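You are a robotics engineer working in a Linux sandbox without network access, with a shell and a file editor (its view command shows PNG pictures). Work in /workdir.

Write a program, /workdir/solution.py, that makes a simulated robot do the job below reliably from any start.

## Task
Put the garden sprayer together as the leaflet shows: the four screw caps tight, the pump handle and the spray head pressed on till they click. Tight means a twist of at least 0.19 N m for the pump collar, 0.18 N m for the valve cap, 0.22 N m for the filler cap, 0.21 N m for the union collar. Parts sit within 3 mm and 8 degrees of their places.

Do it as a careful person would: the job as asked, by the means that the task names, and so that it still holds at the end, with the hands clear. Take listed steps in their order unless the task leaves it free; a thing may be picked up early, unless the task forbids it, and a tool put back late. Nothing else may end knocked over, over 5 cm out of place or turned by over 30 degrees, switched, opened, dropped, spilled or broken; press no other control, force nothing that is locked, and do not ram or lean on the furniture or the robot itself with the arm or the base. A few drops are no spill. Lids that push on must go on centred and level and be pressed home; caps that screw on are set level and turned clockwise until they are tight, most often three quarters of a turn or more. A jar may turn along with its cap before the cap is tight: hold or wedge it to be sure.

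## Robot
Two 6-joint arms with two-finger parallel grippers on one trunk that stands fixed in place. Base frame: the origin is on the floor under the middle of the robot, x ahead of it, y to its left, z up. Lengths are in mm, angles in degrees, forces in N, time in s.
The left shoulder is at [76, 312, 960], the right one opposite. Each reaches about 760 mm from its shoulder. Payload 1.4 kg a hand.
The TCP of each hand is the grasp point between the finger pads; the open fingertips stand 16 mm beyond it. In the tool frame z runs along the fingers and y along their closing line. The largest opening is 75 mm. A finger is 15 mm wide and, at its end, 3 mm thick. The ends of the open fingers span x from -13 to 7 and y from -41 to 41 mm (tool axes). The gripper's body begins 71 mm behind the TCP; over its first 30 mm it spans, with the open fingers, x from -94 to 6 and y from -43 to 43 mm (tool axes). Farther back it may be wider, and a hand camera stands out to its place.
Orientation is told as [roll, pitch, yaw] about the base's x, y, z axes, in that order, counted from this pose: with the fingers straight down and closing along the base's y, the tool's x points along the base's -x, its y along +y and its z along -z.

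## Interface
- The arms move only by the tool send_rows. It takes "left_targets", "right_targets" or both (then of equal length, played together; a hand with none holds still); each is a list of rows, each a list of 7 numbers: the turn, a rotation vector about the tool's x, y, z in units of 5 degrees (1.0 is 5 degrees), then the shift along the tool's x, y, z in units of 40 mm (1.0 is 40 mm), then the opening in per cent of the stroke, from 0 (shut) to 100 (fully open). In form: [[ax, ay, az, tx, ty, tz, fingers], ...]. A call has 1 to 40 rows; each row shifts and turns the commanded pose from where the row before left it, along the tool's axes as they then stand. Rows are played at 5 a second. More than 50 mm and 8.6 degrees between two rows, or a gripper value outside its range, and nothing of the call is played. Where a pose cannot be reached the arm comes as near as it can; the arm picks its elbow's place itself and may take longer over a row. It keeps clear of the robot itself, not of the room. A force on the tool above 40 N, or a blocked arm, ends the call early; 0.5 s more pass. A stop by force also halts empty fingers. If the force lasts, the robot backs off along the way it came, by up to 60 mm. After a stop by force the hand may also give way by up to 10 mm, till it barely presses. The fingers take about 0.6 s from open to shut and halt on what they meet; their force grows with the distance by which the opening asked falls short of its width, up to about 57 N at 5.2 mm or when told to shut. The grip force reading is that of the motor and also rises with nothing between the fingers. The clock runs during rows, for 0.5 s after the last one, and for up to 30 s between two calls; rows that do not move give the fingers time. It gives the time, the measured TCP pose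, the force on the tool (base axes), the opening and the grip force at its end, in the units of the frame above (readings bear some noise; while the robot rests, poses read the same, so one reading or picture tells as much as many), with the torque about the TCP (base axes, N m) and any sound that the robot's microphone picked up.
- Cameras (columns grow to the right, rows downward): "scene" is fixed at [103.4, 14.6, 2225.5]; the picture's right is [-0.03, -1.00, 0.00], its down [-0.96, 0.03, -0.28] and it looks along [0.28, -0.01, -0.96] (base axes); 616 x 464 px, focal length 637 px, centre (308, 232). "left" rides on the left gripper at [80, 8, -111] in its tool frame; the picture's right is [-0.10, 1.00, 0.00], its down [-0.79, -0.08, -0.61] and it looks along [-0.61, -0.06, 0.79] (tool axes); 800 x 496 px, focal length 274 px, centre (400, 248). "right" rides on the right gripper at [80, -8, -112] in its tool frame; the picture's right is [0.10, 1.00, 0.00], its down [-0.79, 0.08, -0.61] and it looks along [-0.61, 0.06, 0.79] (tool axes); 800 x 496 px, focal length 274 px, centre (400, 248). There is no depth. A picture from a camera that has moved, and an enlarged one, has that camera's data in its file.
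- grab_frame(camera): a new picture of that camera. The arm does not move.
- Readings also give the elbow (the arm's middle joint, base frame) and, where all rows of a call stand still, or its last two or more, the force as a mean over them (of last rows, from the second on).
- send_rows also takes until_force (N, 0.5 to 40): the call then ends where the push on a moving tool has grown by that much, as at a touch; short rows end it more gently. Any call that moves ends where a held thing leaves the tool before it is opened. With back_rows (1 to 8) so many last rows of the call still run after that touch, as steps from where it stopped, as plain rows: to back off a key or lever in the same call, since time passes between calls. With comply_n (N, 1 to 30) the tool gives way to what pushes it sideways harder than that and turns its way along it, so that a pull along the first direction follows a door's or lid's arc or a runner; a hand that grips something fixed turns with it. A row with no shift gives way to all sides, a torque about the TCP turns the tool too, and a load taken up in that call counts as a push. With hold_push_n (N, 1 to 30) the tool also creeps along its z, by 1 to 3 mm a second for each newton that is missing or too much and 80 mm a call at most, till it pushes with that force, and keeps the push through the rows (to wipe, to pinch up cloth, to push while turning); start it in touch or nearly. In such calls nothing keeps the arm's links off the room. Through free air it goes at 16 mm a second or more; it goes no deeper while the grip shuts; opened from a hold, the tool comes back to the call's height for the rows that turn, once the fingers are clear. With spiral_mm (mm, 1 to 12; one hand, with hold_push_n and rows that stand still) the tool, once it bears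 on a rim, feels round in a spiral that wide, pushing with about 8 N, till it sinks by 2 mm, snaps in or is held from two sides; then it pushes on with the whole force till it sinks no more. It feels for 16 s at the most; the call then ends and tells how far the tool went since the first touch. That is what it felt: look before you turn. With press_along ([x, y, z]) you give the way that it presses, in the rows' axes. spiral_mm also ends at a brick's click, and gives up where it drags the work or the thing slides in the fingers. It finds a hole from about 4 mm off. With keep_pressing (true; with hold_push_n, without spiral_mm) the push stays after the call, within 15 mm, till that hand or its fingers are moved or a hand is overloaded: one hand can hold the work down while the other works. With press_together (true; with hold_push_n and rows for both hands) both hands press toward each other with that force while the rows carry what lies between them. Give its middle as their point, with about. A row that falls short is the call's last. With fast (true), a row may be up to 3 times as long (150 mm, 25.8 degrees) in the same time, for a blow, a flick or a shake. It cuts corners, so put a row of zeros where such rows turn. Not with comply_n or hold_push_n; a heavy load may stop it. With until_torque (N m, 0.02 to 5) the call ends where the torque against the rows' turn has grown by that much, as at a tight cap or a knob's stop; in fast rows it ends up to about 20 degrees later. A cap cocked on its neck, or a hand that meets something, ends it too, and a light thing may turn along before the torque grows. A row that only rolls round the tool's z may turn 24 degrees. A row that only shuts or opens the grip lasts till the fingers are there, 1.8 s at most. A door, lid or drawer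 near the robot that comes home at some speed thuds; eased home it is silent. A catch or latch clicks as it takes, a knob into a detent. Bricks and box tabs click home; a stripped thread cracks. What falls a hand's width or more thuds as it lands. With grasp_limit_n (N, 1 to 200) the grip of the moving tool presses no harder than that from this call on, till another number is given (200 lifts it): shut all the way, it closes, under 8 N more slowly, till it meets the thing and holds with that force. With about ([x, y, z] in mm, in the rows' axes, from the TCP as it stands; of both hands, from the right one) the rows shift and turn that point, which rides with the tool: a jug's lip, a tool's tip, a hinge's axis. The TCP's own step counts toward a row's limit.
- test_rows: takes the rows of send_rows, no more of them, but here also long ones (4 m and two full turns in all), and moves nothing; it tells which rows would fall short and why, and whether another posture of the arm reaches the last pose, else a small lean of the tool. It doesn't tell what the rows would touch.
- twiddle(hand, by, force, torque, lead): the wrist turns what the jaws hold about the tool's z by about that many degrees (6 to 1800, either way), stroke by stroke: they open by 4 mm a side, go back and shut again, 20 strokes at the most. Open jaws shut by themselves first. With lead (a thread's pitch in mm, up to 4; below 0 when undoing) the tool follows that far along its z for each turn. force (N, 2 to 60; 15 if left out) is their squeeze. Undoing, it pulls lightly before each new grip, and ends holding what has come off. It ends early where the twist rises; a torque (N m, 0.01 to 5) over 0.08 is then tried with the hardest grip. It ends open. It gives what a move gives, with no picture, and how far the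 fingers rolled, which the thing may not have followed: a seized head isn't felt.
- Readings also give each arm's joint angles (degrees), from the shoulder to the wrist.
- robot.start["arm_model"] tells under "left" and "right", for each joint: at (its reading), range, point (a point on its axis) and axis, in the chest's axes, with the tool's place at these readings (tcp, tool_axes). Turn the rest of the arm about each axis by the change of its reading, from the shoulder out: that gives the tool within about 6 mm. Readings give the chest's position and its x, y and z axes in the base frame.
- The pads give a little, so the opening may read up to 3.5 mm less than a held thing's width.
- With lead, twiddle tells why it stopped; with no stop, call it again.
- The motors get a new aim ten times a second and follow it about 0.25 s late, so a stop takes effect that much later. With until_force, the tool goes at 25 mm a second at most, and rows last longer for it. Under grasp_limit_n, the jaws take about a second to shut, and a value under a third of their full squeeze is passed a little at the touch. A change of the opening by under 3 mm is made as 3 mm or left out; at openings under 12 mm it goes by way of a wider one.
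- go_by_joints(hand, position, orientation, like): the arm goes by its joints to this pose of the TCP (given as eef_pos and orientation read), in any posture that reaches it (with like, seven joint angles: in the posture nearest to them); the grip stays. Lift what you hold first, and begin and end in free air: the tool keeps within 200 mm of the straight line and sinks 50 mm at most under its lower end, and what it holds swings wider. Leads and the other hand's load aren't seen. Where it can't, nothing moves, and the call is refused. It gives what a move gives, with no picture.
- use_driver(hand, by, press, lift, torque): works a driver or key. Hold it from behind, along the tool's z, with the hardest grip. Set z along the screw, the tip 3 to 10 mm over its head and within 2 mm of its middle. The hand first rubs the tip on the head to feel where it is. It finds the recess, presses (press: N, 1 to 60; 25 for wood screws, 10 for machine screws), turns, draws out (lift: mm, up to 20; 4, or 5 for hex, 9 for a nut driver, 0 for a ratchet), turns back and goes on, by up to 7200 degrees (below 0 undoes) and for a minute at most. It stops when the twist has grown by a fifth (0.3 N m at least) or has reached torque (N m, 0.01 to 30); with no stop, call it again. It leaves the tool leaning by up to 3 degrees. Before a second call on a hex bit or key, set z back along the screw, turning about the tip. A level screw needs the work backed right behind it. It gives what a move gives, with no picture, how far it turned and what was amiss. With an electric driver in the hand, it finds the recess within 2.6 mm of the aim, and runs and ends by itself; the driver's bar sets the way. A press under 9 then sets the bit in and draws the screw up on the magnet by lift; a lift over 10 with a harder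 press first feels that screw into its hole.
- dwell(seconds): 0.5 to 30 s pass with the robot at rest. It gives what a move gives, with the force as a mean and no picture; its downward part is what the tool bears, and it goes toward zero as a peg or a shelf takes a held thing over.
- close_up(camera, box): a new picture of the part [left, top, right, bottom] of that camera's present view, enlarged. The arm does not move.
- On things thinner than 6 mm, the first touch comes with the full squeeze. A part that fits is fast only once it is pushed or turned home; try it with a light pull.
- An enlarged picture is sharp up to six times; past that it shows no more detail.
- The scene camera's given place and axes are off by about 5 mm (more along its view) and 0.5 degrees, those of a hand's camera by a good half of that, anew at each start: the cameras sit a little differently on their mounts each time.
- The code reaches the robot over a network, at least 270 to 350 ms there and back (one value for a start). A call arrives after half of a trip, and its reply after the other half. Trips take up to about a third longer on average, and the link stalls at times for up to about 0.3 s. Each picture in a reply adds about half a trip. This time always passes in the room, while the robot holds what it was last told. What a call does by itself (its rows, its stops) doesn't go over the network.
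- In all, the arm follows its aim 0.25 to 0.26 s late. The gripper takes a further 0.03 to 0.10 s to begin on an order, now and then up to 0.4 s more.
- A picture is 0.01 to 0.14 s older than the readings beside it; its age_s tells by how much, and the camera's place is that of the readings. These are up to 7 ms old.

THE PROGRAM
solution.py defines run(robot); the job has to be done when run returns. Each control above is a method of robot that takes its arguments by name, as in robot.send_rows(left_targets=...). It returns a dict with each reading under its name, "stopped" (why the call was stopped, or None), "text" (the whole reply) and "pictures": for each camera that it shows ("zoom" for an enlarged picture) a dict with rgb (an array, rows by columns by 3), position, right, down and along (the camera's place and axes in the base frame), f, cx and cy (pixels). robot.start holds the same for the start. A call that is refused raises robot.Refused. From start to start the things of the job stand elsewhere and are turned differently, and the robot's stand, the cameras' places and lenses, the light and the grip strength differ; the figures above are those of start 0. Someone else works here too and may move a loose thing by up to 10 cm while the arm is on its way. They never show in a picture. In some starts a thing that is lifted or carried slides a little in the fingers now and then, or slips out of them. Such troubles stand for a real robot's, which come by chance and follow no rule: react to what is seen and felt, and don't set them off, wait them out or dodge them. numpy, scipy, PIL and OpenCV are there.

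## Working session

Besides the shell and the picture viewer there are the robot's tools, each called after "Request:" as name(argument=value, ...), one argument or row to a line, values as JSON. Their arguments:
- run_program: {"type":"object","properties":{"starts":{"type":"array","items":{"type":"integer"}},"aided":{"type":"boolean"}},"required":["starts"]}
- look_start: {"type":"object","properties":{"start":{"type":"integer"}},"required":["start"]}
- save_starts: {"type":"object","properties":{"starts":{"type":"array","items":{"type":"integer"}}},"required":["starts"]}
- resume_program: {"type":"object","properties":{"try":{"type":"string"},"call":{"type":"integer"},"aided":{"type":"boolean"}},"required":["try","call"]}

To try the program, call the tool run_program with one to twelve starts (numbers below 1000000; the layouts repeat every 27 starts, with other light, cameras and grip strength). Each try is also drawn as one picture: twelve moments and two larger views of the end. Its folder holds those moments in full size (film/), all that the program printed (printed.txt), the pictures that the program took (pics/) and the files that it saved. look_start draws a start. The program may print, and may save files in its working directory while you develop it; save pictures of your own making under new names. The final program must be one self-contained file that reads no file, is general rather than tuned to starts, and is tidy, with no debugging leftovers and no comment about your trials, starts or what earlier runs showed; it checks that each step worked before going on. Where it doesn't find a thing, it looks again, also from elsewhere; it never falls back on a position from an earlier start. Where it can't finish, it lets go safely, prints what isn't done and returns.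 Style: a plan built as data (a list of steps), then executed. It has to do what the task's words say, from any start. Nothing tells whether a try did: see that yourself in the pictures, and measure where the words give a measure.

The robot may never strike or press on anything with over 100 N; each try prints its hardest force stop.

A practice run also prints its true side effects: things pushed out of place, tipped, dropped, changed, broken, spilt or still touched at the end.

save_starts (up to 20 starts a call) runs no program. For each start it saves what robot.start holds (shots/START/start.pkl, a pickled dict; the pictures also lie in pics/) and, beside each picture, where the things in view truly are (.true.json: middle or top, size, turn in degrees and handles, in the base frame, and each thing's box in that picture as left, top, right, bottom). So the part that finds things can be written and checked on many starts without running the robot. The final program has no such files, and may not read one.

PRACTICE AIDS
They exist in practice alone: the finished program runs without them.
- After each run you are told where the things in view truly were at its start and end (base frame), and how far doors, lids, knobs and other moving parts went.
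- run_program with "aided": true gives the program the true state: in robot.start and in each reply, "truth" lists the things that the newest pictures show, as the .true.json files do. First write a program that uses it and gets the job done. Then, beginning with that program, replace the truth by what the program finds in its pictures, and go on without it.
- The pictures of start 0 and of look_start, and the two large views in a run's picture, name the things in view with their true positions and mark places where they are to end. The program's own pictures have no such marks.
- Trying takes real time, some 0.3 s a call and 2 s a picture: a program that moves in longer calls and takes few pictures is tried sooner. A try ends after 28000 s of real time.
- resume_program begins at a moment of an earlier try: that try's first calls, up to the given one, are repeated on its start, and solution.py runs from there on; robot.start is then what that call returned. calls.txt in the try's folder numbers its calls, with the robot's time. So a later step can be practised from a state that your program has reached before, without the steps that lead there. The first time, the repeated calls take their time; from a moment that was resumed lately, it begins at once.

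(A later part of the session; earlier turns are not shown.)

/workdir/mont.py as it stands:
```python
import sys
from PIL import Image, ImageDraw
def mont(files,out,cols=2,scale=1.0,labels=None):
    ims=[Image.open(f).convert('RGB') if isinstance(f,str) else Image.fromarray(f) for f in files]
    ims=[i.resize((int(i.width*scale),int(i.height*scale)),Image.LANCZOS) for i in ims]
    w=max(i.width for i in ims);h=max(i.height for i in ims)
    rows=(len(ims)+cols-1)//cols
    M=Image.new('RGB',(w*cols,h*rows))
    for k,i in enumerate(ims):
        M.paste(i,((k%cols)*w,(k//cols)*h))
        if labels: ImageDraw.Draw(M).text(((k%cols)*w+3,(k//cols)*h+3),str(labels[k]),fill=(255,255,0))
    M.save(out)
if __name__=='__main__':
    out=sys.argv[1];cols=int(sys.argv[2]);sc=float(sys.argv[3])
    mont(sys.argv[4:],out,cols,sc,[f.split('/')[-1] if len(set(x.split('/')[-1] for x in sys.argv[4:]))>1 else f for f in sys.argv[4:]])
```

```bash
mkdir -p /workdir/src /workdir/dev; cd /workdir; cat > src/a_geom.py <<'E'
import numpy as np
from scipy.spatial.transform import Rotation

# --------------------------------------------------------------------------------------
# Geometry helpers. A pose is a 4 x 4 matrix; lengths are in mm.
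# --------------------------------------------------------------------------------------

UP = np.array([0.0, 0.0, 1.0])
TOOL_DOWN = np.diag([-1.0, 1.0, -1.0])


def unit(v):
    v = np.asarray(v, float)
    return v / np.maximum(np.linalg.norm(v, axis=-1, keepdims=True), 1e-12)


def rot(vector):
    return Rotation.from_rotvec(np.asarray(vector, float)).as_matrix()


def rotvec(matrix):
    return Rotation.from_matrix(matrix).as_rotvec()


def pose(position=(0, 0, 0), rotation=None):
    T = np.eye(4)
    T[:3, 3] = position
    if rotation is not None:
        T[:3, :3] = rotation
    return T


def inv(T):
    return pose(-T[:3, :3].T @ T[:3, 3], T[:3, :3].T)


def apply(T, points):
    return np.asarray(points, float) @ T[:3, :3].T + T[:3, 3]


def shifted(T, by):
    return pose(by) @ T


def turned(T, vector, about):
    R = rot(vector)
    return pose(about - R @ about, R) @ T


def angle_between(a, b):
    return float(np.degrees(np.arctan2(np.linalg.norm(np.cross(a, b)), np.dot(a, b))))


def swing(a, b):
    """The shortest turn, as a rotation vector, that takes direction a to b."""
    return unit(np.cross(a, b)) * np.radians(angle_between(a, b))


def wrap(degrees):
    return (degrees + 180.0) % 360.0 - 180.0


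def axis_pose(origin, axis, side=None):
    """A pose whose z is the axis and whose x points toward side."""
    z = unit(axis)
    if side is None:
        side = np.array([1.0, 0, 0]) if abs(z[0]) < 0.9 else np.array([0, 1.0, 0])
    y = unit(np.cross(z, side))
    return pose(origin, np.column_stack([np.cross(y, z), y, z]))


def tool_axes(yaw, tilt):
    """Tool axes with a level closing line; the fingers lean by tilt toward the heading yaw."""
    yaw, tilt = np.broadcast_arrays(np.radians(yaw), np.radians(tilt))
    cy, sy, ct, st = np.cos(yaw), np.sin(yaw), np.cos(tilt), np.sin(tilt)
    x = np.stack([-ct * cy, -ct * sy, -st], -1)
    y = np.stack([-sy, cy, 0 * cy], -1)
    z = np.stack([st * cy, st * sy, -ct], -1)
    return np.stack([x, y, z], -1)


def blend(A, B, share):
    turn = rotvec(B[:3, :3] @ A[:3, :3].T)
    return pose(A[:3, 3] + share * (B[:3, 3] - A[:3, 3]), rot(share * turn) @ A[:3, :3])


def gap(A, B):
    """Distance in mm and angle in degrees between two poses."""
    return (float(np.linalg.norm(A[:3, 3] - B[:3, 3])),
            float(np.degrees(np.linalg.norm(rotvec(A[:3, :3].T @ B[:3, :3])))))
E
cat > src/b_chain.py <<'E'
from a_geom import *

# --------------------------------------------------------------------------------------
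# Arm kinematics
# --------------------------------------------------------------------------------------


class Chain:
    """Closed-form kinematics of one arm, with its measures taken from the arm model.

    Its six angles are: heading, shoulder, elbow, wrist pitch, wrist yaw and roll, in degrees;
    with all of them zero the arm stands straight up.
    """

    JOINTS = [0, 1, 3, 4, 5, 6]

    def __init__(self, model, chest):
        points = np.array(model["point"])[self.JOINTS] + chest
        axes = np.array(model["axis"])[self.JOINTS]
        tool = pose(np.array(model["tcp"]) + chest, np.array(model["tool_axes"]).T)
        x, z = tool[:3, 0], tool[:3, 2]
        wrist = points[5] + z * np.dot(points[4] - points[5], z)
        self.base = np.array([points[0, 0], points[0, 1], points[1, 2]])
        self.shoulder = np.linalg.norm(points[1] - self.base)
        self.upper = np.linalg.norm(points[2] - points[1])
        self.fore = np.linalg.norm(points[3] - points[2])
        self.neck = np.linalg.norm(wrist - points[3])
        self.hand = np.array([np.dot(tool[:3, 3] - wrist, x), 0, np.dot(tool[:3, 3] - wrist, z)])
        angles = self.solve(tool[None])[0][0]
        signs = np.sign(np.sum(self.frames(angles)[1] * axes, axis=1))
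        span = np.array(model["range"])[self.JOINTS] - np.array(model["at"])[self.JOINTS, None]
        self.limits = np.sort(angles[:, None] + signs[:, None] * span, axis=1)

    def solve(self, tools):
        """Angles for an array of tool poses, and by how many mm the arm is short of stretched."""
        R, z = tools[:, :3, :3], tools[:, :3, 2]
        wrist = tools[:, :3, 3] - R @ self.hand - self.base
        heading = np.arctan2(wrist[:, 1], wrist[:, 0])
        out = np.stack([np.cos(heading), np.sin(heading), 0 * heading], 1)
        side = np.stack([-out[:, 1], out[:, 0], 0 * heading], 1)
        pitch = np.arctan2(np.sum(z * out, 1), z[:, 2]) % (2 * np.pi)
        yaw = np.arcsin(np.clip(np.sum(z * side, 1), -1, 1))
        ahead = out * np.cos(pitch)[:, None] - UP * np.sin(pitch)[:, None]
        roll = np.arctan2(-np.sum(ahead * R[:, :, 1], 1), np.sum(ahead * R[:, :, 0], 1))
        r = np.hypot(wrist[:, 0], wrist[:, 1]) - self.shoulder - self.neck * np.sin(pitch)
        h = wrist[:, 2] - self.neck * np.cos(pitch)
        far = np.hypot(r, h)
        cosine = (far ** 2 - self.upper ** 2 - self.fore ** 2) / (2 * self.upper * self.fore)
        elbow = np.arccos(np.clip(cosine, -1, 1))
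        lean = np.arctan2(r, h) - np.arctan2(self.fore * np.sin(elbow),
                                             self.upper + self.fore * np.cos(elbow))
        angles = np.stack([heading, lean, elbow, pitch - lean - elbow, yaw, roll], 1)
        return np.degrees(angles), self.upper + self.fore - far

    def slack(self, tools):
        """How far each pose is from the nearest limit of the arm, in degrees or mm."""
        angles, spare = self.solve(tools)
        room = np.minimum(angles - self.limits[:, 0], self.limits[:, 1] - angles).min(axis=1)
        return np.minimum(room, spare)

    def angles(self, tool):
        return self.solve(tool[None])[0][0]

    def frames(self, angles):
        """Joint points, joint axes and the tool pose; angles may be an array of postures."""
        q = np.radians(np.asarray(angles, float))
        heading, yaw, roll = q[..., 0, None], q[..., 4, None], q[..., 5, None]
        zero = 0 * heading
        out = np.concatenate([np.cos(heading), np.sin(heading), zero], -1)
        side = np.concatenate([-np.sin(heading), np.cos(heading), zero], -1)
        leans = np.cumsum(q[..., 1:4], -1)[..., None]
        links = out[..., None, :] * np.sin(leans) + UP * np.cos(leans)
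        base = self.base + zero
        shoulder = base + self.shoulder * out
        elbow = shoulder + self.upper * links[..., 0, :]
        bend = elbow + self.fore * links[..., 1, :]
        wrist = bend + self.neck * links[..., 2, :]
        ahead = np.cross(side, links[..., 2, :])
        z = links[..., 2, :] * np.cos(yaw) + side * np.sin(yaw)
        x = ahead * np.cos(roll) + np.cross(z, ahead) * np.sin(roll)
        tool = np.zeros(q.shape[:-1] + (4, 4))
        tool[..., :3, :3] = np.stack([x, np.cross(z, x), z], -1)
        tool[..., :3, 3] = wrist + tool[..., :3, :3] @ self.hand
        tool[..., 3, 3] = 1
        points = np.stack([base, shoulder, elbow, bend, wrist, wrist], -2)
        axes = np.stack([UP + zero, side, side, side, -ahead, z], -2)
        return points, axes, tool

    def tool(self, angles):
        return self.frames(angles)[2]
E
cat > dev/t1.py <<'E'
import sys,pickle; sys.path.insert(0,'/workdir/src')
from b_chain import *
np.set_printoptions(precision=2,suppress=True,linewidth=200)
for s in (0,3,11):
  st=pickle.load(open(f'/workdir/shots/{s}/start.pkl','rb'))
  for h in('left','right'):
    c=Chain(st['arm_model'][h],np.array([0,0,960.]))
    T=pose(st[h+'_eef_pos'],Rotation.from_euler('xyz',st[h+'_orientation'],degrees=True).as_matrix()@TOOL_DOWN)
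    q=c.angles(T)
    print(h,c.base,c.shoulder,c.upper,c.fore,c.neck,c.hand,q,st[h+'_joint angles'],gap(c.tool(q),T))
    p=st['pictures'][h]
    C=pose(p['position'],np.column_stack([p['right'],p['down'],p['along']]))
    X=inv(T)@C; print(X[:3].round(4).tolist())
  print(c.limits.T)
# numeric check of axes
q=np.array([20,30,60,50,20,30.]);P,A,T=c.frames(q)
for i in range(6):
    d=np.zeros(6);d[i]=.01
    print(rotvec(c.tool(q+d)[:3,:3]@T[:3,:3].T)/np.radians(.01)-A[i])
print(c.angles(T))
E
python3 dev/t1.py
```

```text
left [ 60. 300. 960.] 19.983242980057064 264.02844543722927 252.27372039116563 74.00968150832546 [ 43.98   0.   166.3 ] [35.95  4.77 78.63 96.42  0.24 35.35] [-35.9, 4.8, 0.0, 92.4, 82.7, 90.2, -35.4] (2.2737367544323206e-13, 1.1143279459998851e-14)
[[-0.0976, -0.7866, -0.6097, 80.2233], [0.9952, -0.0769, -0.06, 8.3216], [0.0003, -0.6128, 0.7903, -110.9579]]
right [  60. -300.  960.] 19.946177578674078 264.0042802683319 252.1830485976407 74.03753274348644 [ 44.02   0.   166.34] [-30.43   4.77  78.6   96.56  -0.53 -29.93] [-30.5, 4.7, 0.0, 92.4, 82.8, 90.5, -29.9] (1.3923737144427707e-13, 8.797369415274029e-15)
[[0.0965, -0.7866, -0.6098, 80.6382], [0.9953, 0.0761, 0.0592, -7.4787], [-0.0002, -0.6126, 0.7903, -112.0582]]
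[[-148.    -87.96  -11.81  -74.22  -88.   -117.99]
 [ 173.    118.04  161.19  101.78   88.    118.01]]
left [ 60. 300. 960.] 19.972230721679537 263.99183699501003 252.31347566073438 73.99546334872106 [ 44.     0.   166.32] [-23.51   3.04  80.13  96.36  -0.34 -23.01] [23.5, 3.1, 0.0, 93.8, 82.6, 89.7, 23.1] (8.038873388460929e-14, 2.0926368504373467e-14)
[[-0.0961, -0.7878, -0.6085, 79.4962], [0.9954, -0.0749, -0.0604, 7.4324], [0.0019, -0.6115, 0.7913, -111.0868]]
right [  60. -300.  960.] 20.012246250733583 263.97319939721154 252.21294574228338 73.98651086841797 [ 43.99   0.   166.32] [ 45.39  20.65  58.56 100.36   0.43  44.8 ] [45.4, 20.6, 0.0, 72.4, 86.6, 89.6, 44.8] (1.3197745560238665e-13, 1.139156936435692e-14)
[[0.0974, -0.7874, -0.6087, 79.4035], [0.9953, 0.0787, 0.0574, -8.2978], [0.0027, -0.6114, 0.7913, -111.893]]
[[-148.    -88.01  -11.75  -74.24  -88.   -118.  ]
 [ 173.    117.99  161.25  101.76   88.    118.  ]]
left [ 60. 300. 960.] 19.9699774661866 264.03230862907674 252.18998790594367 73.93888777136154 [ 44.06   0.   166.35] [-29.25  13.06  68.53  97.91  -0.52 -28.76] [29.2, 13.1, 0.0, 82.3, 84.1, 89.5, 28.8] (2.2737367544323206e-13, 4.4038144602207154e-15)
[[-0.0962, -0.7877, -0.6086, 79.698], [0.9953, -0.0765, -0.0583, 7.9474], [-0.0007, -0.6114, 0.7914, -110.8842]]
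right [  60. -300.  960.] 20.000249998437514 264.041568697052 252.26163005895285 73.97042946880737 [ 43.95   0.   166.32] [28.42 11.5  70.37 97.6  -0.5  27.92] [28.3, 11.5, 0.0, 84.0, 83.9, 90.5, 27.8] (1.8198773652309366e-13, 6.0550193792222025e-15)
[[0.0985, -0.7873, -0.6087, 79.0043], [0.9951, 0.077, 0.0618, -7.7901], [-0.0018, -0.6119, 0.791, -112.047]]
[[-147.99  -88.01  -11.73  -74.26  -88.   -117.99]
 [ 173.01  117.99  161.27  101.74   88.    118.01]]
[-0.  0.  0.]
[-0.  0. -0.]
[-0.  0. -0.]
[-0.  0. -0.]
[0. 0. 0.]
[ 0.  0. -0.]
[20. 30. 60. 50. 20. 30.]
```

```bash
cd /workdir; cat > dev/rb.py <<'E'
import sys,pickle,time,os; sys.path.insert(0,'/workdir/src')
from b_chain import *
np.set_printoptions(precision=2,suppress=True,linewidth=200)
def readpose(r,h): return pose(r[h+'_eef_pos'],Rotation.from_euler('xyz',r[h+'_orientation'],degrees=True).as_matrix()@TOOL_DOWN)
def campose(p): 
    R=np.column_stack([p['right'],p['down'],p['along']]); return pose(p['position'],Rotation.from_matrix(R).as_matrix())
class A:
    def __init__(s,robot,h):
        s.r=robot;s.h=h;st=robot.start
        s.c=Chain(st['arm_model'][h],np.array([0,0,960.]))
        s.T=readpose(st,h);s.cmd=s.T.copy();s.g=100;s.last=st
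        s.X=inv(s.T)@campose(st['pictures'][h]) if h in st['pictures'] else None
    def rows(s,poses):
        out=[];c=s.cmd
        for P in poses:
            D=inv(c)@P
            out.append([float(v) for v in np.r_[np.degrees(rotvec(D[:3,:3]))/5,D[:3,3]/40,s.g]]);c=P
        s.cmd=c
        return out
    def send(s,poses,**k):
        rows=s.rows(poses)
        for i in range(0,len(rows),40):
            r=s.r.send_rows(**{s.h+'_targets':rows[i:i+40]},**k)
        s.T=readpose(r,s.h);s.last=r
        return r
    def joint(s,T,rest=2):
        q0=s.c.angles(s.cmd);q1=s.c.angles(T);n=1
        while True:
            P=s.c.tool(q0+(q1-q0)*np.linspace(0,1,n+1)[:,None])
            g=np.array([gap(a,b) for a,b in zip(P,P[1:])])
            if g[:,0].max()<35 and g[:,1].max()<7: break
            n+=1
        return s.send(list(P[1:])+[T]*rest)
    def line(s,T,step=25,rest=1,**k):
        d,a=gap(s.cmd,T);n=int(max(d/step,a/6))+1
        return s.send([blend(s.cmd,T,(i+1)/n) for i in range(n)]+[T]*rest,**k)
    def aim(s,target,dist,az,el,pix=(400,150),roll=0):
        """camera at dist from the target, looking along heading az, el below level"""
        az,el=np.radians([az,el]);d=np.array([np.cos(el)*np.cos(az),np.cos(el)*np.sin(az),-np.sin(el)])
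        ray=s.X[:3,:3]@unit([(pix[0]-400)/274,(pix[1]-248)/274,1])
        Aa=axis_pose([0,0,0],ray,np.array([0,1.,0]))[:3,:3]
        B=axis_pose([0,0,0],d,rot(d*np.radians(roll))@np.array([-np.sin(az),np.cos(az),0]))[:3,:3]
        R=B@Aa.T
        return pose(target-d*dist-R@s.X[:3,3],R)
    def shot(s,target,zoom):
        C=s.T@s.X;p=apply(inv(C),target);u=400+274*p[0]/p[2];v=248+274*p[1]/p[2]
        w,h=800/zoom,496/zoom
        l=int(np.clip(u-w/2,0,800-w));t=int(np.clip(v-h/2,0,496-h))
        return s.r.close_up(camera=s.h,box=[l,t,int(l+w),int(t+h)])['pictures']['zoom']
E
cat > solution.py <<'E'
import sys; sys.path.insert(0,'/workdir/dev')
from rb import *
def run(robot):
    tr={t['name']:t for t in robot.start['truth']}
    tank=np.array(tr['piston rod']['centre'])+[-60,-195,0];tank[2]=860
    arms={h:A(robot,h) for h in('left','right')}
    home={h:pose([260,460*(1 if h=='left' else -1),1030],TOOL_DOWN) for h in arms}
    for h in arms: arms[h].joint(home[h])
    rng=np.random.default_rng(int(tank[0]+tank[1]*7)%1000+int(robot.start['pictures']['scene']['f']))
    log=[]
    for h,a in arms.items():
        n=0;prev=a.c.angles(a.cmd)
        while n<16:
            T=a.aim(tank,rng.uniform(220,380),rng.uniform(-110,110),rng.uniform(25,80),(rng.uniform(300,500),rng.uniform(110,150)),rng.uniform(-40,40))
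            if a.c.slack(T[None])[0]<8: continue
            q=a.c.angles(T)
            P=a.c.tool(prev+(q-prev)*np.linspace(0,1,20)[:,None])
            pts=np.array([[0,0,16],[90,0,-111],[-94,43,-71],[-94,-43,-71],[0,45,0],[0,-45,0],[-44,0,-200.]])
            W=np.concatenate([apply(p,pts) for p in P])
            if W[:,2].min()<935 or W[:,0].max()>tank[0]+70 or W[:,0].min()<130: continue
            r=a.joint(T,rest=3);prev=q
            if r['stopped']: print(r['stopped']); return
            p=a.shot(tank,2.0)
            log.append(dict(h=h,T=a.T,cmd=a.cmd,pic=p,X=a.X,r={k:v for k,v in r.items()}))
            print(h,n,q,gap(a.T,a.cmd),a.T[:3,3]-a.cmd[:3,3],r[h+'_contact_force'])
            n+=1
        up=shifted(a.cmd,[0,0,0])
        a.joint(home[h])
    pickle.dump(dict(log=log,tank=tank,start=robot.start),open('log.pkl','wb'))
E
```

```text
(no output)
```

Request:
run_program(
  starts=[30,28,13],
  aided=true,
)

```text
start 30: the program ran to its end; ended at 144 s after 68 calls; force stops 0; side effects: none; picture: runs/005_start30/film.png
truly, at the start (base frame, mm): neck seal middle [365.0, 197.0, 768.0], turned -90.0 degrees; pump barrel middle [300.0, 188.0, 808.0], turned 47.0 degrees; piston rod middle [510.0, 212.0, 832.0], turned -90.0 degrees; guide bush middle [450.0, 161.0, 770.0], turned -146.0 degrees; valve pin middle [362.0, 300.0, 786.0], turned -44.0 degrees; valve spring middle [281.0, 285.0, 772.0], turned 100.0 degrees; filler sieve middle [259.0, -26.0, 783.0], turned -127.0 degrees; dip tube middle [510.0, -173.0, 811.0], turned -90.0 degrees; brass riser middle [392.0, -125.0, 793.0], turned 52.0 degrees; pump collar middle [440.0, 314.0, 783.0], turned -94.0 degrees; pump handle middle [334.0, 70.0, 777.0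], turned 38.0 degrees; valve cap middle [247.0, 62.0, 775.0], turned -150.0 degrees; filler cap middle [266.0, -234.0, 774.0], turned -43.0 degrees; union collar middle [502.0, -285.0, 778.0], turned 83.0 degrees; spray head middle [372.0, -279.0, 773.0], turned 106.0 degrees; sprayer tank middle [450.0, 17.0, 809.0], turned -90.0 degrees
truly, at the end (base frame, mm): neck seal middle [365.0, 197.0, 768.0], turned -90.0 degrees; pump barrel middle [300.0, 188.0, 808.0], turned 47.0 degrees; piston rod middle [510.0, 212.0, 832.0], turned -90.0 degrees; guide bush middle [450.0, 161.0, 770.0], turned -146.0 degrees; valve pin middle [362.0, 300.0, 786.0], turned -44.0 degrees; valve spring middle [281.0, 285.0, 772.0], turned 100.0 degrees; filler sieve middle [259.0, -26.0, 783.0], turned -127.0 degrees; dip tube middle [510.0, -173.0, 811.0], turned -90.0 degrees; brass riser middle [392.0, -125.0, 793.0], turned 52.0 degrees; pump collar middle [440.0, 314.0, 783.0], turned -94.0 degrees; pump handle middle [334.0, 70.0, 777.0], turned 38.0 degrees; valve cap middle [247.0, 62.0, 775.0], turned -150.0 degrees; filler cap middle [266.0, -234.0, 774.0], turned -43.0 degrees; union collar middle [502.0, -285.0, 778.0], turned 83.0 degrees; spray head middle [372.0, -279.0, 773.0], turned 106.0 degrees; green tube middle [331.0, -584.0, 754.0]
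311, 0.6589807182502917) [0.49 0.58 1.25] [-1.6, 2.4, -2.1]
left 13 [-22.88  18.13  79.49  48.01 -26.31  19.14] (0.9834716556804177, 0.8293773952832627) [-0.05  0.73  0.66] [-1.3, -0.5, 0.0]
left 14 [-35.57   4.7   86.84  52.78  -5.38  56.17] (1.427238269717724, 0.5393096207170677) [ 1.39 -0.34  0.07] [3.0, -0.9, 1.5]
left 15 [-33.38  24.67  52.02  87.54 -14.58  30.28] (1.4217610033803023, 0.6173014046277018) [1.23 0.43 0.56] [-3.1, 2.3, -3.0]
right 0 [47.38 -5.72 84.87 60.   -8.77 51.62] (5.097808284807874, 1.169538043077923) [-2.49 -3.14 -3.15] [1.4, 1.2, 1.8]
right 1 [ 51.87  12.74  85.28  48.3  -26.92  35.09] (3.471965245007279, 0.7636201433139438) [-2.71  0.45 -2.13] [-1.9, -0.9, 0.8]
right 2 [ 33.42  29.8   57.34  63.07   7.93 -15.64] (4.314408830584103, 0.9584996176211931) [ 2.46 -0.97  3.41] [-3.5, -2.4, -1.3]
right 3 [ 41.67  36.98  42.99  83.     8.09 -77.05] (1.818119237584093, 0.816040484202778) [0.33 0.68 1.66] [-3.4, -2.4, -0.6]
right 4 [ 42.03  19.2   71.93  57.27 -14.14  14.99] (4.127335522963039, 1.2471432943326721) [-2.78 -0.41 -3.02] [2.8, 1.8, 1.3]
right 5 [ 28.22  15.11  85.31  47.46  32.84 -35.82] (4.125411905317601, 1.1163428127944393) [-1.1  -1.49 -3.69] [1.2, 0.6, -0.3]
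right 6 [ 39.87  11.65  80.05  61.45  13.7  -58.55] (2.5915505035708195, 0.7188910754771537) [-0.03  0.18 -2.59] [0.8, 0.2, -1.1]
right 7 [40.8  40.08 32.71 88.18 -8.11 40.86] (3.124445022368813, 1.0376934305128627) [1.46 2.43 1.31] [-3.1, -3.9, -1.9]
right 8 [ 51.88  13.38  57.35  92.8   -1.07 -32.03] (2.5358317519093574, 0.7334738374561373) [ 0.99  1.29 -1.95] [2.4, 1.3, 0.7]
right 9 [ 42.03  34.52  47.58  78.36   7.07 -81.91] (4.518806663499706, 0.8011567696868965) [-4.04 -1.88  0.74] [-3.2, -2.1, 0.5]
right 10 [ 52.61   6.02  75.08  70.96 -24.31  66.87] (3.701214543164181, 1.1171572194344248) [-3.19 -0.45 -1.82] [1.5, 1.1, 1.0]
right 11 [29.76 25.05 42.9  91.28 -1.15  3.61] (1.584299130759777, 0.8166238831625356) [ 0.56 -1.15 -0.94] [-3.2, -0.8, -2.3]
right 12 [ 46.98  18.92  69.78  62.93 -27.58  22.91] (5.907321002207055, 1.315752096775731) [-5.13  0.39 -2.9 ] [1.5, 2.2, -0.6]
right 13 [ 29.72  20.    57.2   73.47  20.5  -67.44] (3.1071140330566482, 0.5195215136020981) [1.72 0.65 2.5 ] [-3.4, -2.0, -2.0]
right 14 [ 54.41  45.27  36.74  75.39 -23.94  30.36] (2.07034223351777, 0.8502115805203044) [-1.31 -1.45 -0.69] [-2.2, -4.0, -1.1]
right 15 [ 48.6   20.53  78.    45.24 -15.82 -31.07] (3.5425654839852583, 0.9133154091320533) [-1.93 -1.2  -2.72] [1.4, 2.0, 0.2]

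start 28: the program ran to its end; ended at 130 s after 68 calls; force stops 0; side effects: none; picture: runs/005_start28/film.png
truly, at the start (base frame, mm): neck seal middle [385.0, 146.0, 768.0], turned -55.0 degrees; pump barrel middle [391.0, 236.0, 808.0], turned -132.0 degrees; piston rod middle [560.0, 112.0, 832.0], turned -90.0 degrees; guide bush middle [302.0, 177.0, 770.0], turned -165.0 degrees; valve pin middle [396.0, 27.0, 786.0], turned 38.0 degrees; valve spring middle [505.0, 235.0, 772.0], turned 137.0 degrees; filler sieve middle [505.0, -301.0, 783.0], turned -11.0 degrees; dip tube middle [560.0, -273.0, 811.0], turned -90.0 degrees; brass riser middle [642.0, -378.0, 793.0], turned -169.0 degrees; pump collar middle [475.0, 182.0, 783.0], turned -90.0 degrees; pump handle middle [628.0, 178.0, 777.0], turned -149.0 degrees; valve cap middle [301.0, 27.0, 775.0], turned -166.0 degrees; filler cap middle [291.0, -227.0, 774.0], turned 26.0 degrees; union collar middle [287.0, -156.0, 778.0], turned -159.0 degrees; spray head middle [404.0, -268.0, 773.0], turned 92.0 degrees; green tube middle [382.0, -684.0, 754.0]
truly, at the end (base frame, mm): neck seal middle [385.0, 146.0, 768.0], turned -55.0 degrees; pump barrel middle [391.0, 236.0, 808.0], turned -132.0 degrees; piston rod middle [560.0, 112.0, 832.0], turned -90.0 degrees; guide bush middle [302.0, 177.0, 770.0], turned -165.0 degrees; valve pin middle [396.0, 27.0, 786.0], turned 38.0 degrees; valve spring middle [505.0, 235.0, 772.0], turned 137.0 degrees; filler sieve middle [505.0, -301.0, 783.0], turned -11.0 degrees; dip tube middle [560.0, -273.0, 811.0], turned -90.0 degrees; brass riser middle [642.0, -378.0, 793.0], turned -169.0 degrees; pump collar middle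 [475.0, 182.0, 783.0], turned -90.0 degrees; pump handle middle [628.0, 178.0, 777.0], turned -149.0 degrees; valve cap middle [301.0, 27.0, 775.0], turned -166.0 degrees; filler cap middle [291.0, -227.0, 774.0], turned 26.0 degrees; union collar middle [287.0, -156.0, 778.0], turned -159.0 degrees; spray head middle [404.0, -268.0, 773.0], turned 92.0 degrees; green tube middle [382.0, -684.0, 754.0]
.6097132040440413) [ 0.1   1.26 -0.42] [1.6, -2.1, 2.2]
left 13 [-38.02  39.09  44.48  65.36 -17.93  69.01] (3.024391135002553, 0.9344482609598912) [-2.5   1.63 -0.52] [-3.7, 2.6, -1.5]
left 14 [-51.67  12.03  87.34  33.4   13.85 -11.69] (3.5272346831062293, 1.200671499043368) [-1.18  0.47 -3.29] [2.4, -2.6, 0.4]
left 15 [-50.11  24.61  64.76  54.24  15.12   5.79] (2.8842945811802156, 0.920638255292323) [-1.86 -2.1   0.68] [-3.4, 2.9, -1.0]
right 0 [ 12.32  -4.11  87.35  55.5    7.09 -15.62] (2.622358944702093, 0.9373594614063409) [-0.99 -1.11 -2.16] [2.4, 0.9, 1.2]
right 1 [ 36.86   8.46  89.91  52.34 -37.34  41.12] (2.0094724096196552, 0.9038499129913704) [-1.92  0.28 -0.51] [-0.5, -0.5, 0.1]
right 2 [ 21.16  -1.34 102.86  32.83   4.84   5.37] (3.006353461326468, 1.0707587452120086) [-1.45 -1.67 -2.04] [2.7, 1.4, 1.7]
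right 3 [  4.42 -21.85 115.4   34.25  31.09 -70.06] (2.505697419268309, 0.6001044820723562) [ 1.79 -0.73  1.59] [2.2, -0.1, 0.5]
right 4 [ 24.9   17.15  53.27  86.32  15.77 -12.64] (1.423417118402843, 0.9953382978785165) [0.73 0.88 0.85] [-2.0, -1.4, -2.2]
right 5 [ 44.71  22.99  72.21  55.81 -42.45   0.5 ] (2.4824124610765934, 1.107760069977869) [-2.4   0.1  -0.63] [0.3, -0.5, 1.9]
right 6 [ -5.38  25.78  52.59  93.32  43.31 -87.86] (2.5903557929622476, 1.1042725188700515) [ 0.35 -2.56  0.15] [-3.5, 1.8, -1.8]
right 7 [  9.42 -10.52  98.52  43.22  19.05 -58.3 ] (2.8283404482990755, 0.8517827487307539) [-1.82  0.42 -2.12] [1.3, -0.1, 1.4]
right 8 [ 38.69  44.8   30.94  92.51 -33.1   20.18] (1.6821613484652538, 0.9090224671001038) [1.15 1.17 0.4 ] [-1.0, -1.2, 0.0]
right 9 [ 10.13  16.65  55.73  80.94   8.31 -17.14] (3.3399148829631735, 1.0748263265718703) [-1.82 -2.02 -1.94] [0.0, 0.7, -1.4]
right 10 [27.93 43.7  30.57 88.5  -4.22 25.54] (2.5048200938979273, 0.8772794785977323) [1.03 0.99 2.06] [-1.4, -0.9, 0.7]
right 11 [26.71 19.61 50.55 78.87  3.92 64.93] (3.8120977215913983, 1.4320023114836546) [-0.11 -2.14 -3.15] [2.8, 1.0, 1.9]
right 12 [ 52.51  15.76  62.76  89.44 -35.45  93.71] (3.4312377274698247, 0.8482231519564193) [ 0.26  3.16 -1.3 ] [2.1, 1.7, 0.7]
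right 13 [ 33.61 -15.54 106.69  49.2    6.72 -17.23] (2.4515149790534063, 1.2460826914638572) [-0.81 -1.55 -1.72] [1.8, 1.5, 0.8]
right 14 [24.47  2.29 91.88 44.36 -8.71  0.35] (2.910820557859304, 1.056709329455718) [-2.47 -0.35 -1.5 ] [-1.9, -0.5, -1.2]
right 15 [ 21.96   0.78 106.17  27.64   7.33   6.95] (2.7080271938048868, 1.2417313263250722) [-0.67 -1.75 -1.95] [1.5, 0.3, -0.1]

start 13: the program ran to its end; ended at 136 s after 68 calls; force stops 0; side effects: none; picture: runs/005_start13/film.png
truly, at the start (base frame, mm): neck seal middle [342.0, 119.0, 768.0], turned -73.0 degrees; pump barrel middle [654.0, 253.0, 808.0], turned -150.0 degrees; piston rod middle [610.0, 162.0, 832.0], turned -90.0 degrees; guide bush middle [396.0, 5.0, 770.0], turned -142.0 degrees; valve pin middle [436.0, 87.0, 786.0], turned -168.0 degrees; valve spring middle [404.0, 113.0, 772.0], turned -168.0 degrees; filler sieve middle [423.0, -66.0, 783.0], turned -19.0 degrees; dip tube middle [610.0, -223.0, 811.0], turned -90.0 degrees; brass riser middle [644.0, -318.0, 793.0], turned 44.0 degrees; pump collar middle [539.0, 260.0, 783.0], turned 115.0 degrees; pump handle middle [452.0, 268.0, 777.0], turned 7.0 degrees; valve cap middle [364.0, 186.0, 775.0], turned 42.0 degrees; filler cap middle [508.0, -182.0, 774.0], turned -140.0 degrees; union collar middle [567.0, -261.0, 778.0], turned 97.0 degrees; spray head middle [432.0, -289.0, 773.0], turned -34.0 degrees; green tube middle [431.0, -634.0, 754.0]
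truly, at the end (base frame, mm): neck seal middle [342.0, 119.0, 768.0], turned -73.0 degrees; pump barrel middle [654.0, 253.0, 808.0], turned -150.0 degrees; piston rod middle [610.0, 162.0, 832.0], turned -90.0 degrees; guide bush middle [396.0, 5.0, 770.0], turned -142.0 degrees; valve pin middle [436.0, 87.0, 786.0], turned -168.0 degrees; valve spring middle [404.0, 113.0, 772.0], turned -168.0 degrees; filler sieve middle [423.0, -66.0, 783.0], turned -19.0 degrees; dip tube middle [610.0, -223.0, 811.0], turned -90.0 degrees; brass riser middle [644.0, -318.0, 793.0], turned 44.0 degrees; pump collar middle [539.0, 260.0, 783.0], turned 115.0 degrees; pump handle middle [452.0, 268.0, 777.0], turned 7.0 degrees; valve cap middle [364.0, 186.0, 775.0], turned 42.0 degrees; filler cap middle [508.0, -182.0, 774.0], turned -140.0 degrees; union collar middle [567.0, -261.0, 778.0], turned 97.0 degrees; spray head middle [432.0, -289.0, 773.0], turned -34.0 degrees; green tube middle [431.0, -634.0, 754.0]
5690203494863) [-0.35  1.3   0.49] [-1.3, 1.4, 0.4]
left 13 [-44.68  25.2   68.34  44.41  14.86 -24.12] (5.132733498901177, 1.0669940082851508) [-0.01  2.52 -4.47] [3.3, -2.0, 1.1]
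left 14 [ -5.58  31.96  49.08  74.16 -49.    78.  ] (3.6383558047771842, 0.9507265722271887) [2.67 1.27 2.12] [-4.1, 0.1, -1.5]
left 15 [-20.15  24.12  47.57  77.89 -24.47 -17.45] (2.5484735090377955, 0.7902729823406114) [ 1.36 -1.32 -1.7 ] [1.1, -0.6, -0.7]
right 0 [ 33.59  42.22  34.81  78.44 -27.02  31.55] (2.331393366633046, 0.7919059169552604) [-2.24 -0.3   0.59] [0.7, 1.8, 1.3]
right 1 [23.42 34.27 43.93 73.69  6.22 54.77] (4.3457723792535, 1.2137720223912887) [-2.18 -2.01 -3.18] [2.7, 1.9, 0.5]
right 2 [ 31.14  29.3   63.23  64.79 -22.85  82.28] (3.6918822360591905, 1.1127954832974787) [-3.47  0.1  -1.25] [3.6, 2.4, -0.3]
right 3 [ 39.21  15.08  82.2   45.41  -7.47 -18.85] (3.6979458868200217, 0.9677163760084758) [-0.89 -2.51 -2.57] [2.8, 1.7, -0.1]
right 4 [ 28.28  24.55  65.08  54.58  -4.05 -10.88] (3.372995412930626, 0.9482025085616812) [ 1.2  -0.54  3.1 ] [-3.2, -1.5, -0.1]
right 5 [  7.02  27.83  45.98  86.78  43.49 -20.56] (1.9152117902205634, 0.713504833661155) [ 0.66 -1.7   0.6 ] [-4.4, -0.8, -1.8]
right 6 [ 32.77  18.87  79.6   43.52   0.54 -12.97] (2.8901576128136877, 0.9644608081092431) [-1.12 -1.27 -2.34] [1.5, 2.4, 0.1]
right 7 [30.39 33.47 56.   55.85 -8.3  16.69] (3.491813181120169, 1.1537353879420873) [0.4  2.18 2.7 ] [-3.5, -1.8, -1.2]
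right 8 [35.22 31.22 43.41 78.05 -9.88 21.56] (2.8734209021084243, 0.8359286784137382) [ 0.94  2.05 -1.78] [0.1, -0.1, -1.8]
right 9 [ 12.48  28.44  58.1   75.7   43.43 -40.07] (3.3225690652322877, 1.3951492499903277) [-1.35 -1.47 -2.66] [4.9, 0.2, 0.9]
right 10 [ 36.31  28.25  66.57  44.89 -22.15  69.94] (1.8802718036802264, 0.8560898338592078) [-1.82 -0.18 -0.45] [-0.2, 0.1, 1.0]
right 11 [ 28.11  -0.57 101.    25.55  -3.55 -24.71] (3.8218876412151284, 0.8694398406824072) [-1.38 -0.44 -3.54] [2.4, 1.1, 1.4]
right 12 [ 28.24   3.36 102.22  33.48  13.63 -44.03] (4.524641226134336, 1.1077392252394596) [2.47 0.33 3.78] [-0.9, 1.1, 0.6]
right 13 [ 10.5   -3.02 105.72  26.77  33.13  17.3 ] (3.4068457668272396, 0.8047351461066473) [-0.88 -1.18 -3.07] [1.6, -0.2, -0.2]
right 14 [ 44.01  13.71  88.18  35.   -22.52  -8.84] (2.7212998425913235, 1.2107008192610529) [-0.7   2.06  1.64] [-1.0, -2.2, -0.8]
right 15 [ 10.82  35.07  58.66  55.16  43.26 -76.87] (2.9083998398062443, 0.8709493179160127) [ 1.68 -1.26  2.01] [-4.6, -0.4, 0.1]
```

```bash
cd /workdir; ls runs
```

```text
001_start0
004_start0
005_start13
005_start28
005_start30
```

```bash
cd /workdir; python3 - <<'E'
import pickle
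from mont import mont
L=pickle.load(open('runs/005_start30/log.pkl','rb'))['log']
mont([L[i]['pic']['rgb'] for i in (0,3,7,18,21,26)],'/tmp/a.png',2,1.0)
print(L[0]['pic']['rgb'].shape)
E
```

```text
(496, 800, 3)
```

View /tmp/a.png

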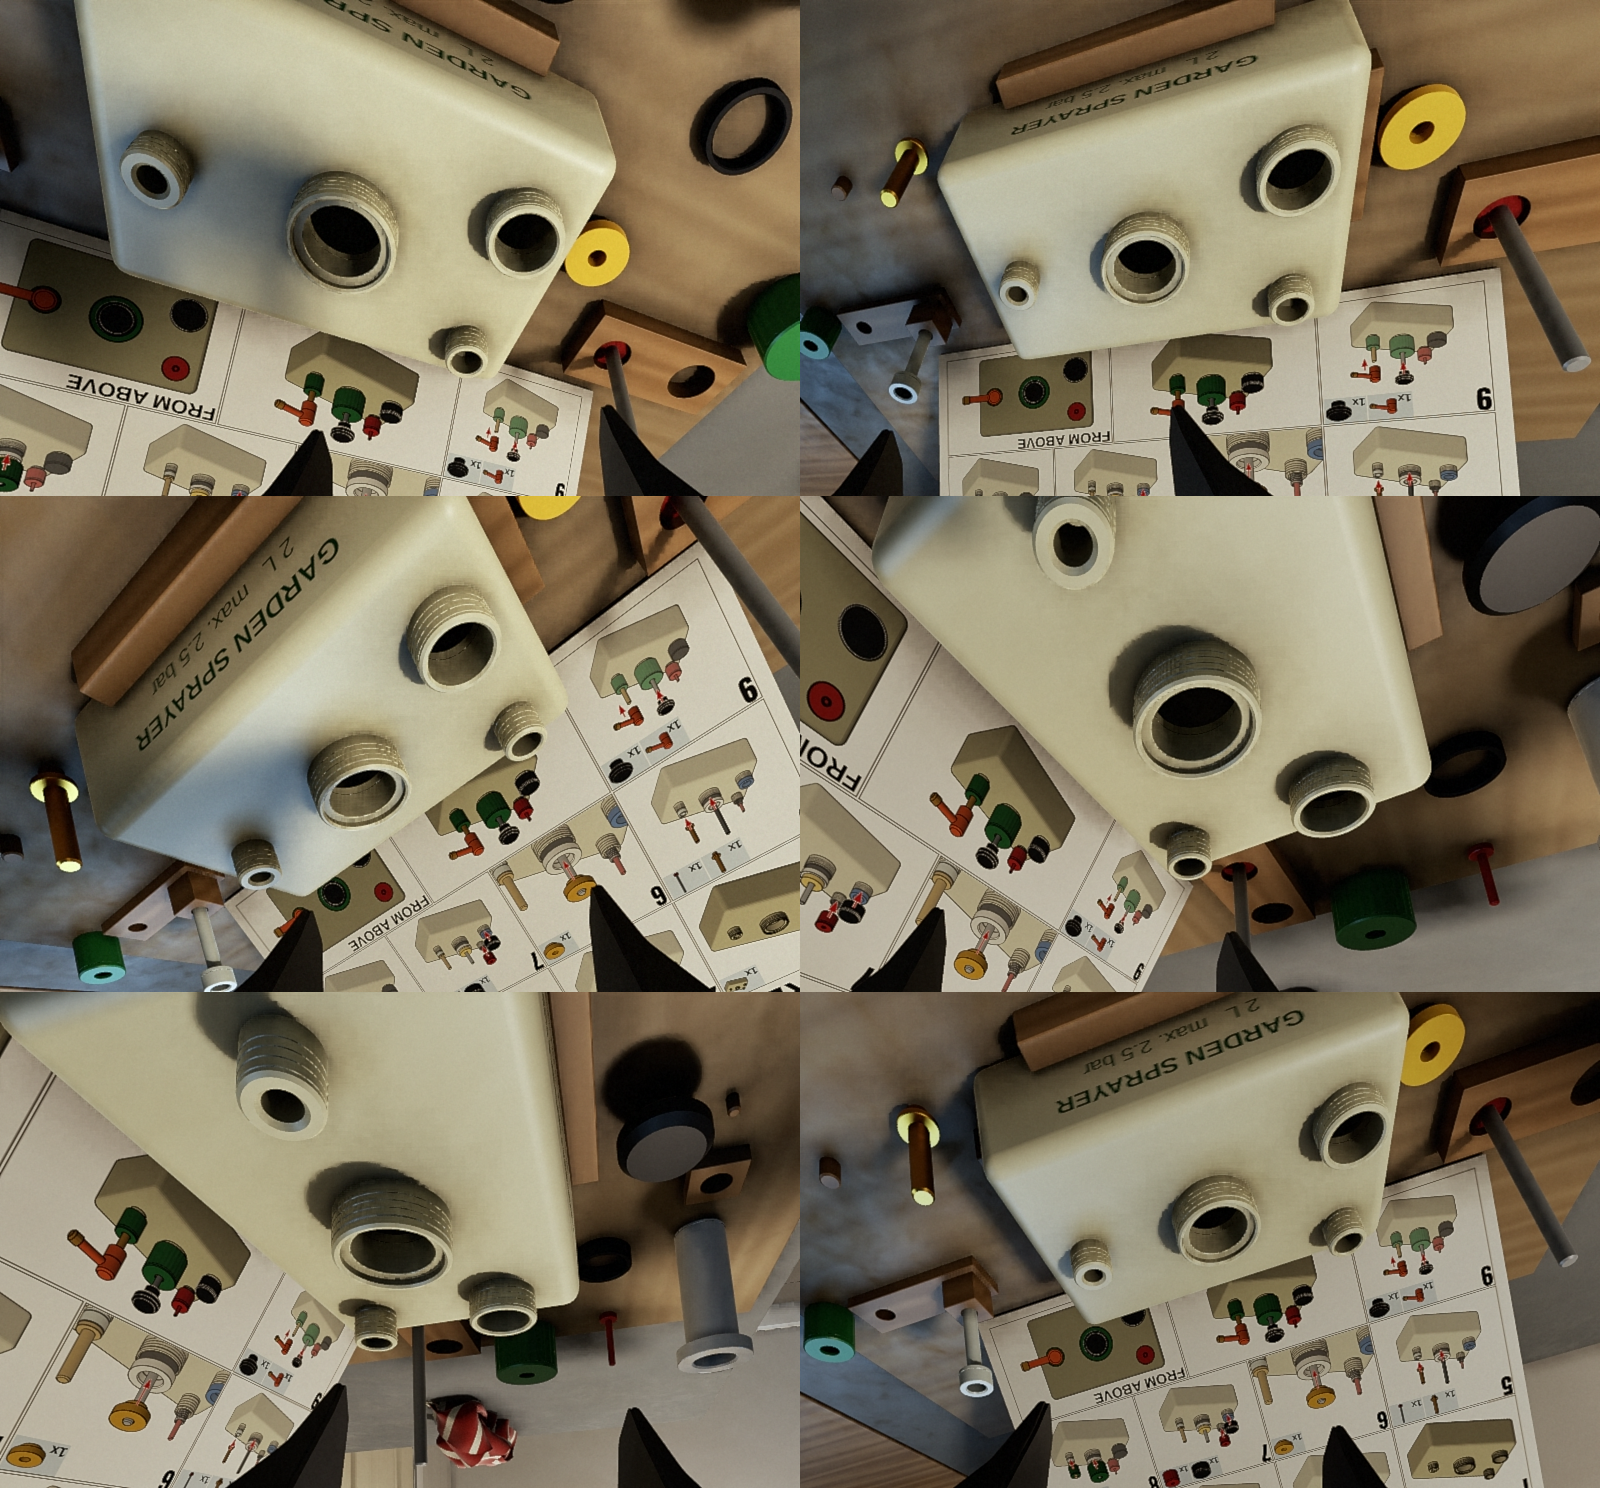

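```bash
cd /workdir; cat > dev/t2.py <<'E'
from rb import *
import json,cv2
j=json.load(open('/workdir/runs/001_start0/pics/001_zoom.json'));print(j)
C=campose(j)
def bp(j,u,v,z):
    d=C[:3,:3]@np.array([(u-j['cx'])/j['f'],(v-j['cy'])/j['f'],1]);return C[:3,3]+d*(z-C[2,3])/d[2]
for z in (762,):print(bp(j,60,407,z),bp(j,557,395,z))
for z in (950,975,1000,1025):print(z,bp(j,23,80,z),bp(j,597,61,z))
j5=dict(f=3697.0,cx=223.9,cy=417.6)
for u,v in[(122,114),(127,286),(317,207),(509,200)]:print(bp(j5,u,v,856))
j6=dict(f=3812.1,cx=705.7,cy=641.7);print(bp(j6,895-616,247,902))
j9=dict(f=3791.8,cx=-426.7,cy=487.8);print(bp(j9,150,1030-928,861))
E
cd dev; python3 t2.py
```

```text
{'position': [103.4, 14.6, 2225.5], 'right': [-0.0298, -0.9996, 0.0], 'down': [-0.96, 0.0286, -0.2786], 'along': [0.2784, -0.0083, -0.9604], 'f': 1869.7, 'cx': 272.8, 'cy': 589.9, 'age_s': 0.108}
[692.68 175.61 762.  ] [ 691.05 -241.87  762.  ]
950 [888.25 183.97 950.  ] [ 891.65 -259.87  950.  ]
975 [872.87 180.65 975.  ] [ 876.2  -254.49  975.  ]
1000 [ 857.48  177.33 1000.  ] [ 860.75 -249.11 1000.  ]
1025 [ 842.1   174.01 1025.  ] [ 845.3  -243.73 1025.  ]
[626.48  39.29 856.  ]
[554.94  38.92 856.  ]
[585.31 -36.29 856.  ]
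[ 585.97 -111.71  856.  ]
[644.93 157.55 902.  ]
[ 647.38 -224.37  861.  ]
```

```bash
cd /workdir; cat > dev/t3.py <<'E'
from rb import *
import json,cv2
from PIL import Image
from scipy.optimize import least_squares
j=json.load(open('/workdir/runs/001_start0/pics/001_zoom.json'))
C=campose(j)
im=np.array(Image.open('/workdir/runs/001_start0/z0.png'))
# leaflet frame: u to the right (-y), v up the sheet, w toward viewer
a=np.radians(30);L=pose([692,-33.5,762],np.column_stack([[0,-1,0],[np.sin(a),0,np.cos(a)],[-np.cos(a),0,np.sin(a)]]))
S=4
U,V=np.meshgrid(np.arange(-230*S,230*S)/S,np.arange(320*S,-20*S,-1)/S)
P=apply(inv(C)@L,np.stack([U,V,0*U],-1))
out=cv2.remap(im,(j['cx']+j['f']*P[...,0]/P[...,2]-.5).astype('f4'),(j['cy']+j['f']*P[...,1]/P[...,2]-.5).astype('f4'),cv2.INTER_CUBIC)
Image.fromarray(out).resize((1380,1020)).save('/tmp/a.png')
E
cd dev; python3 t3.py
```

```text
(no output)
```

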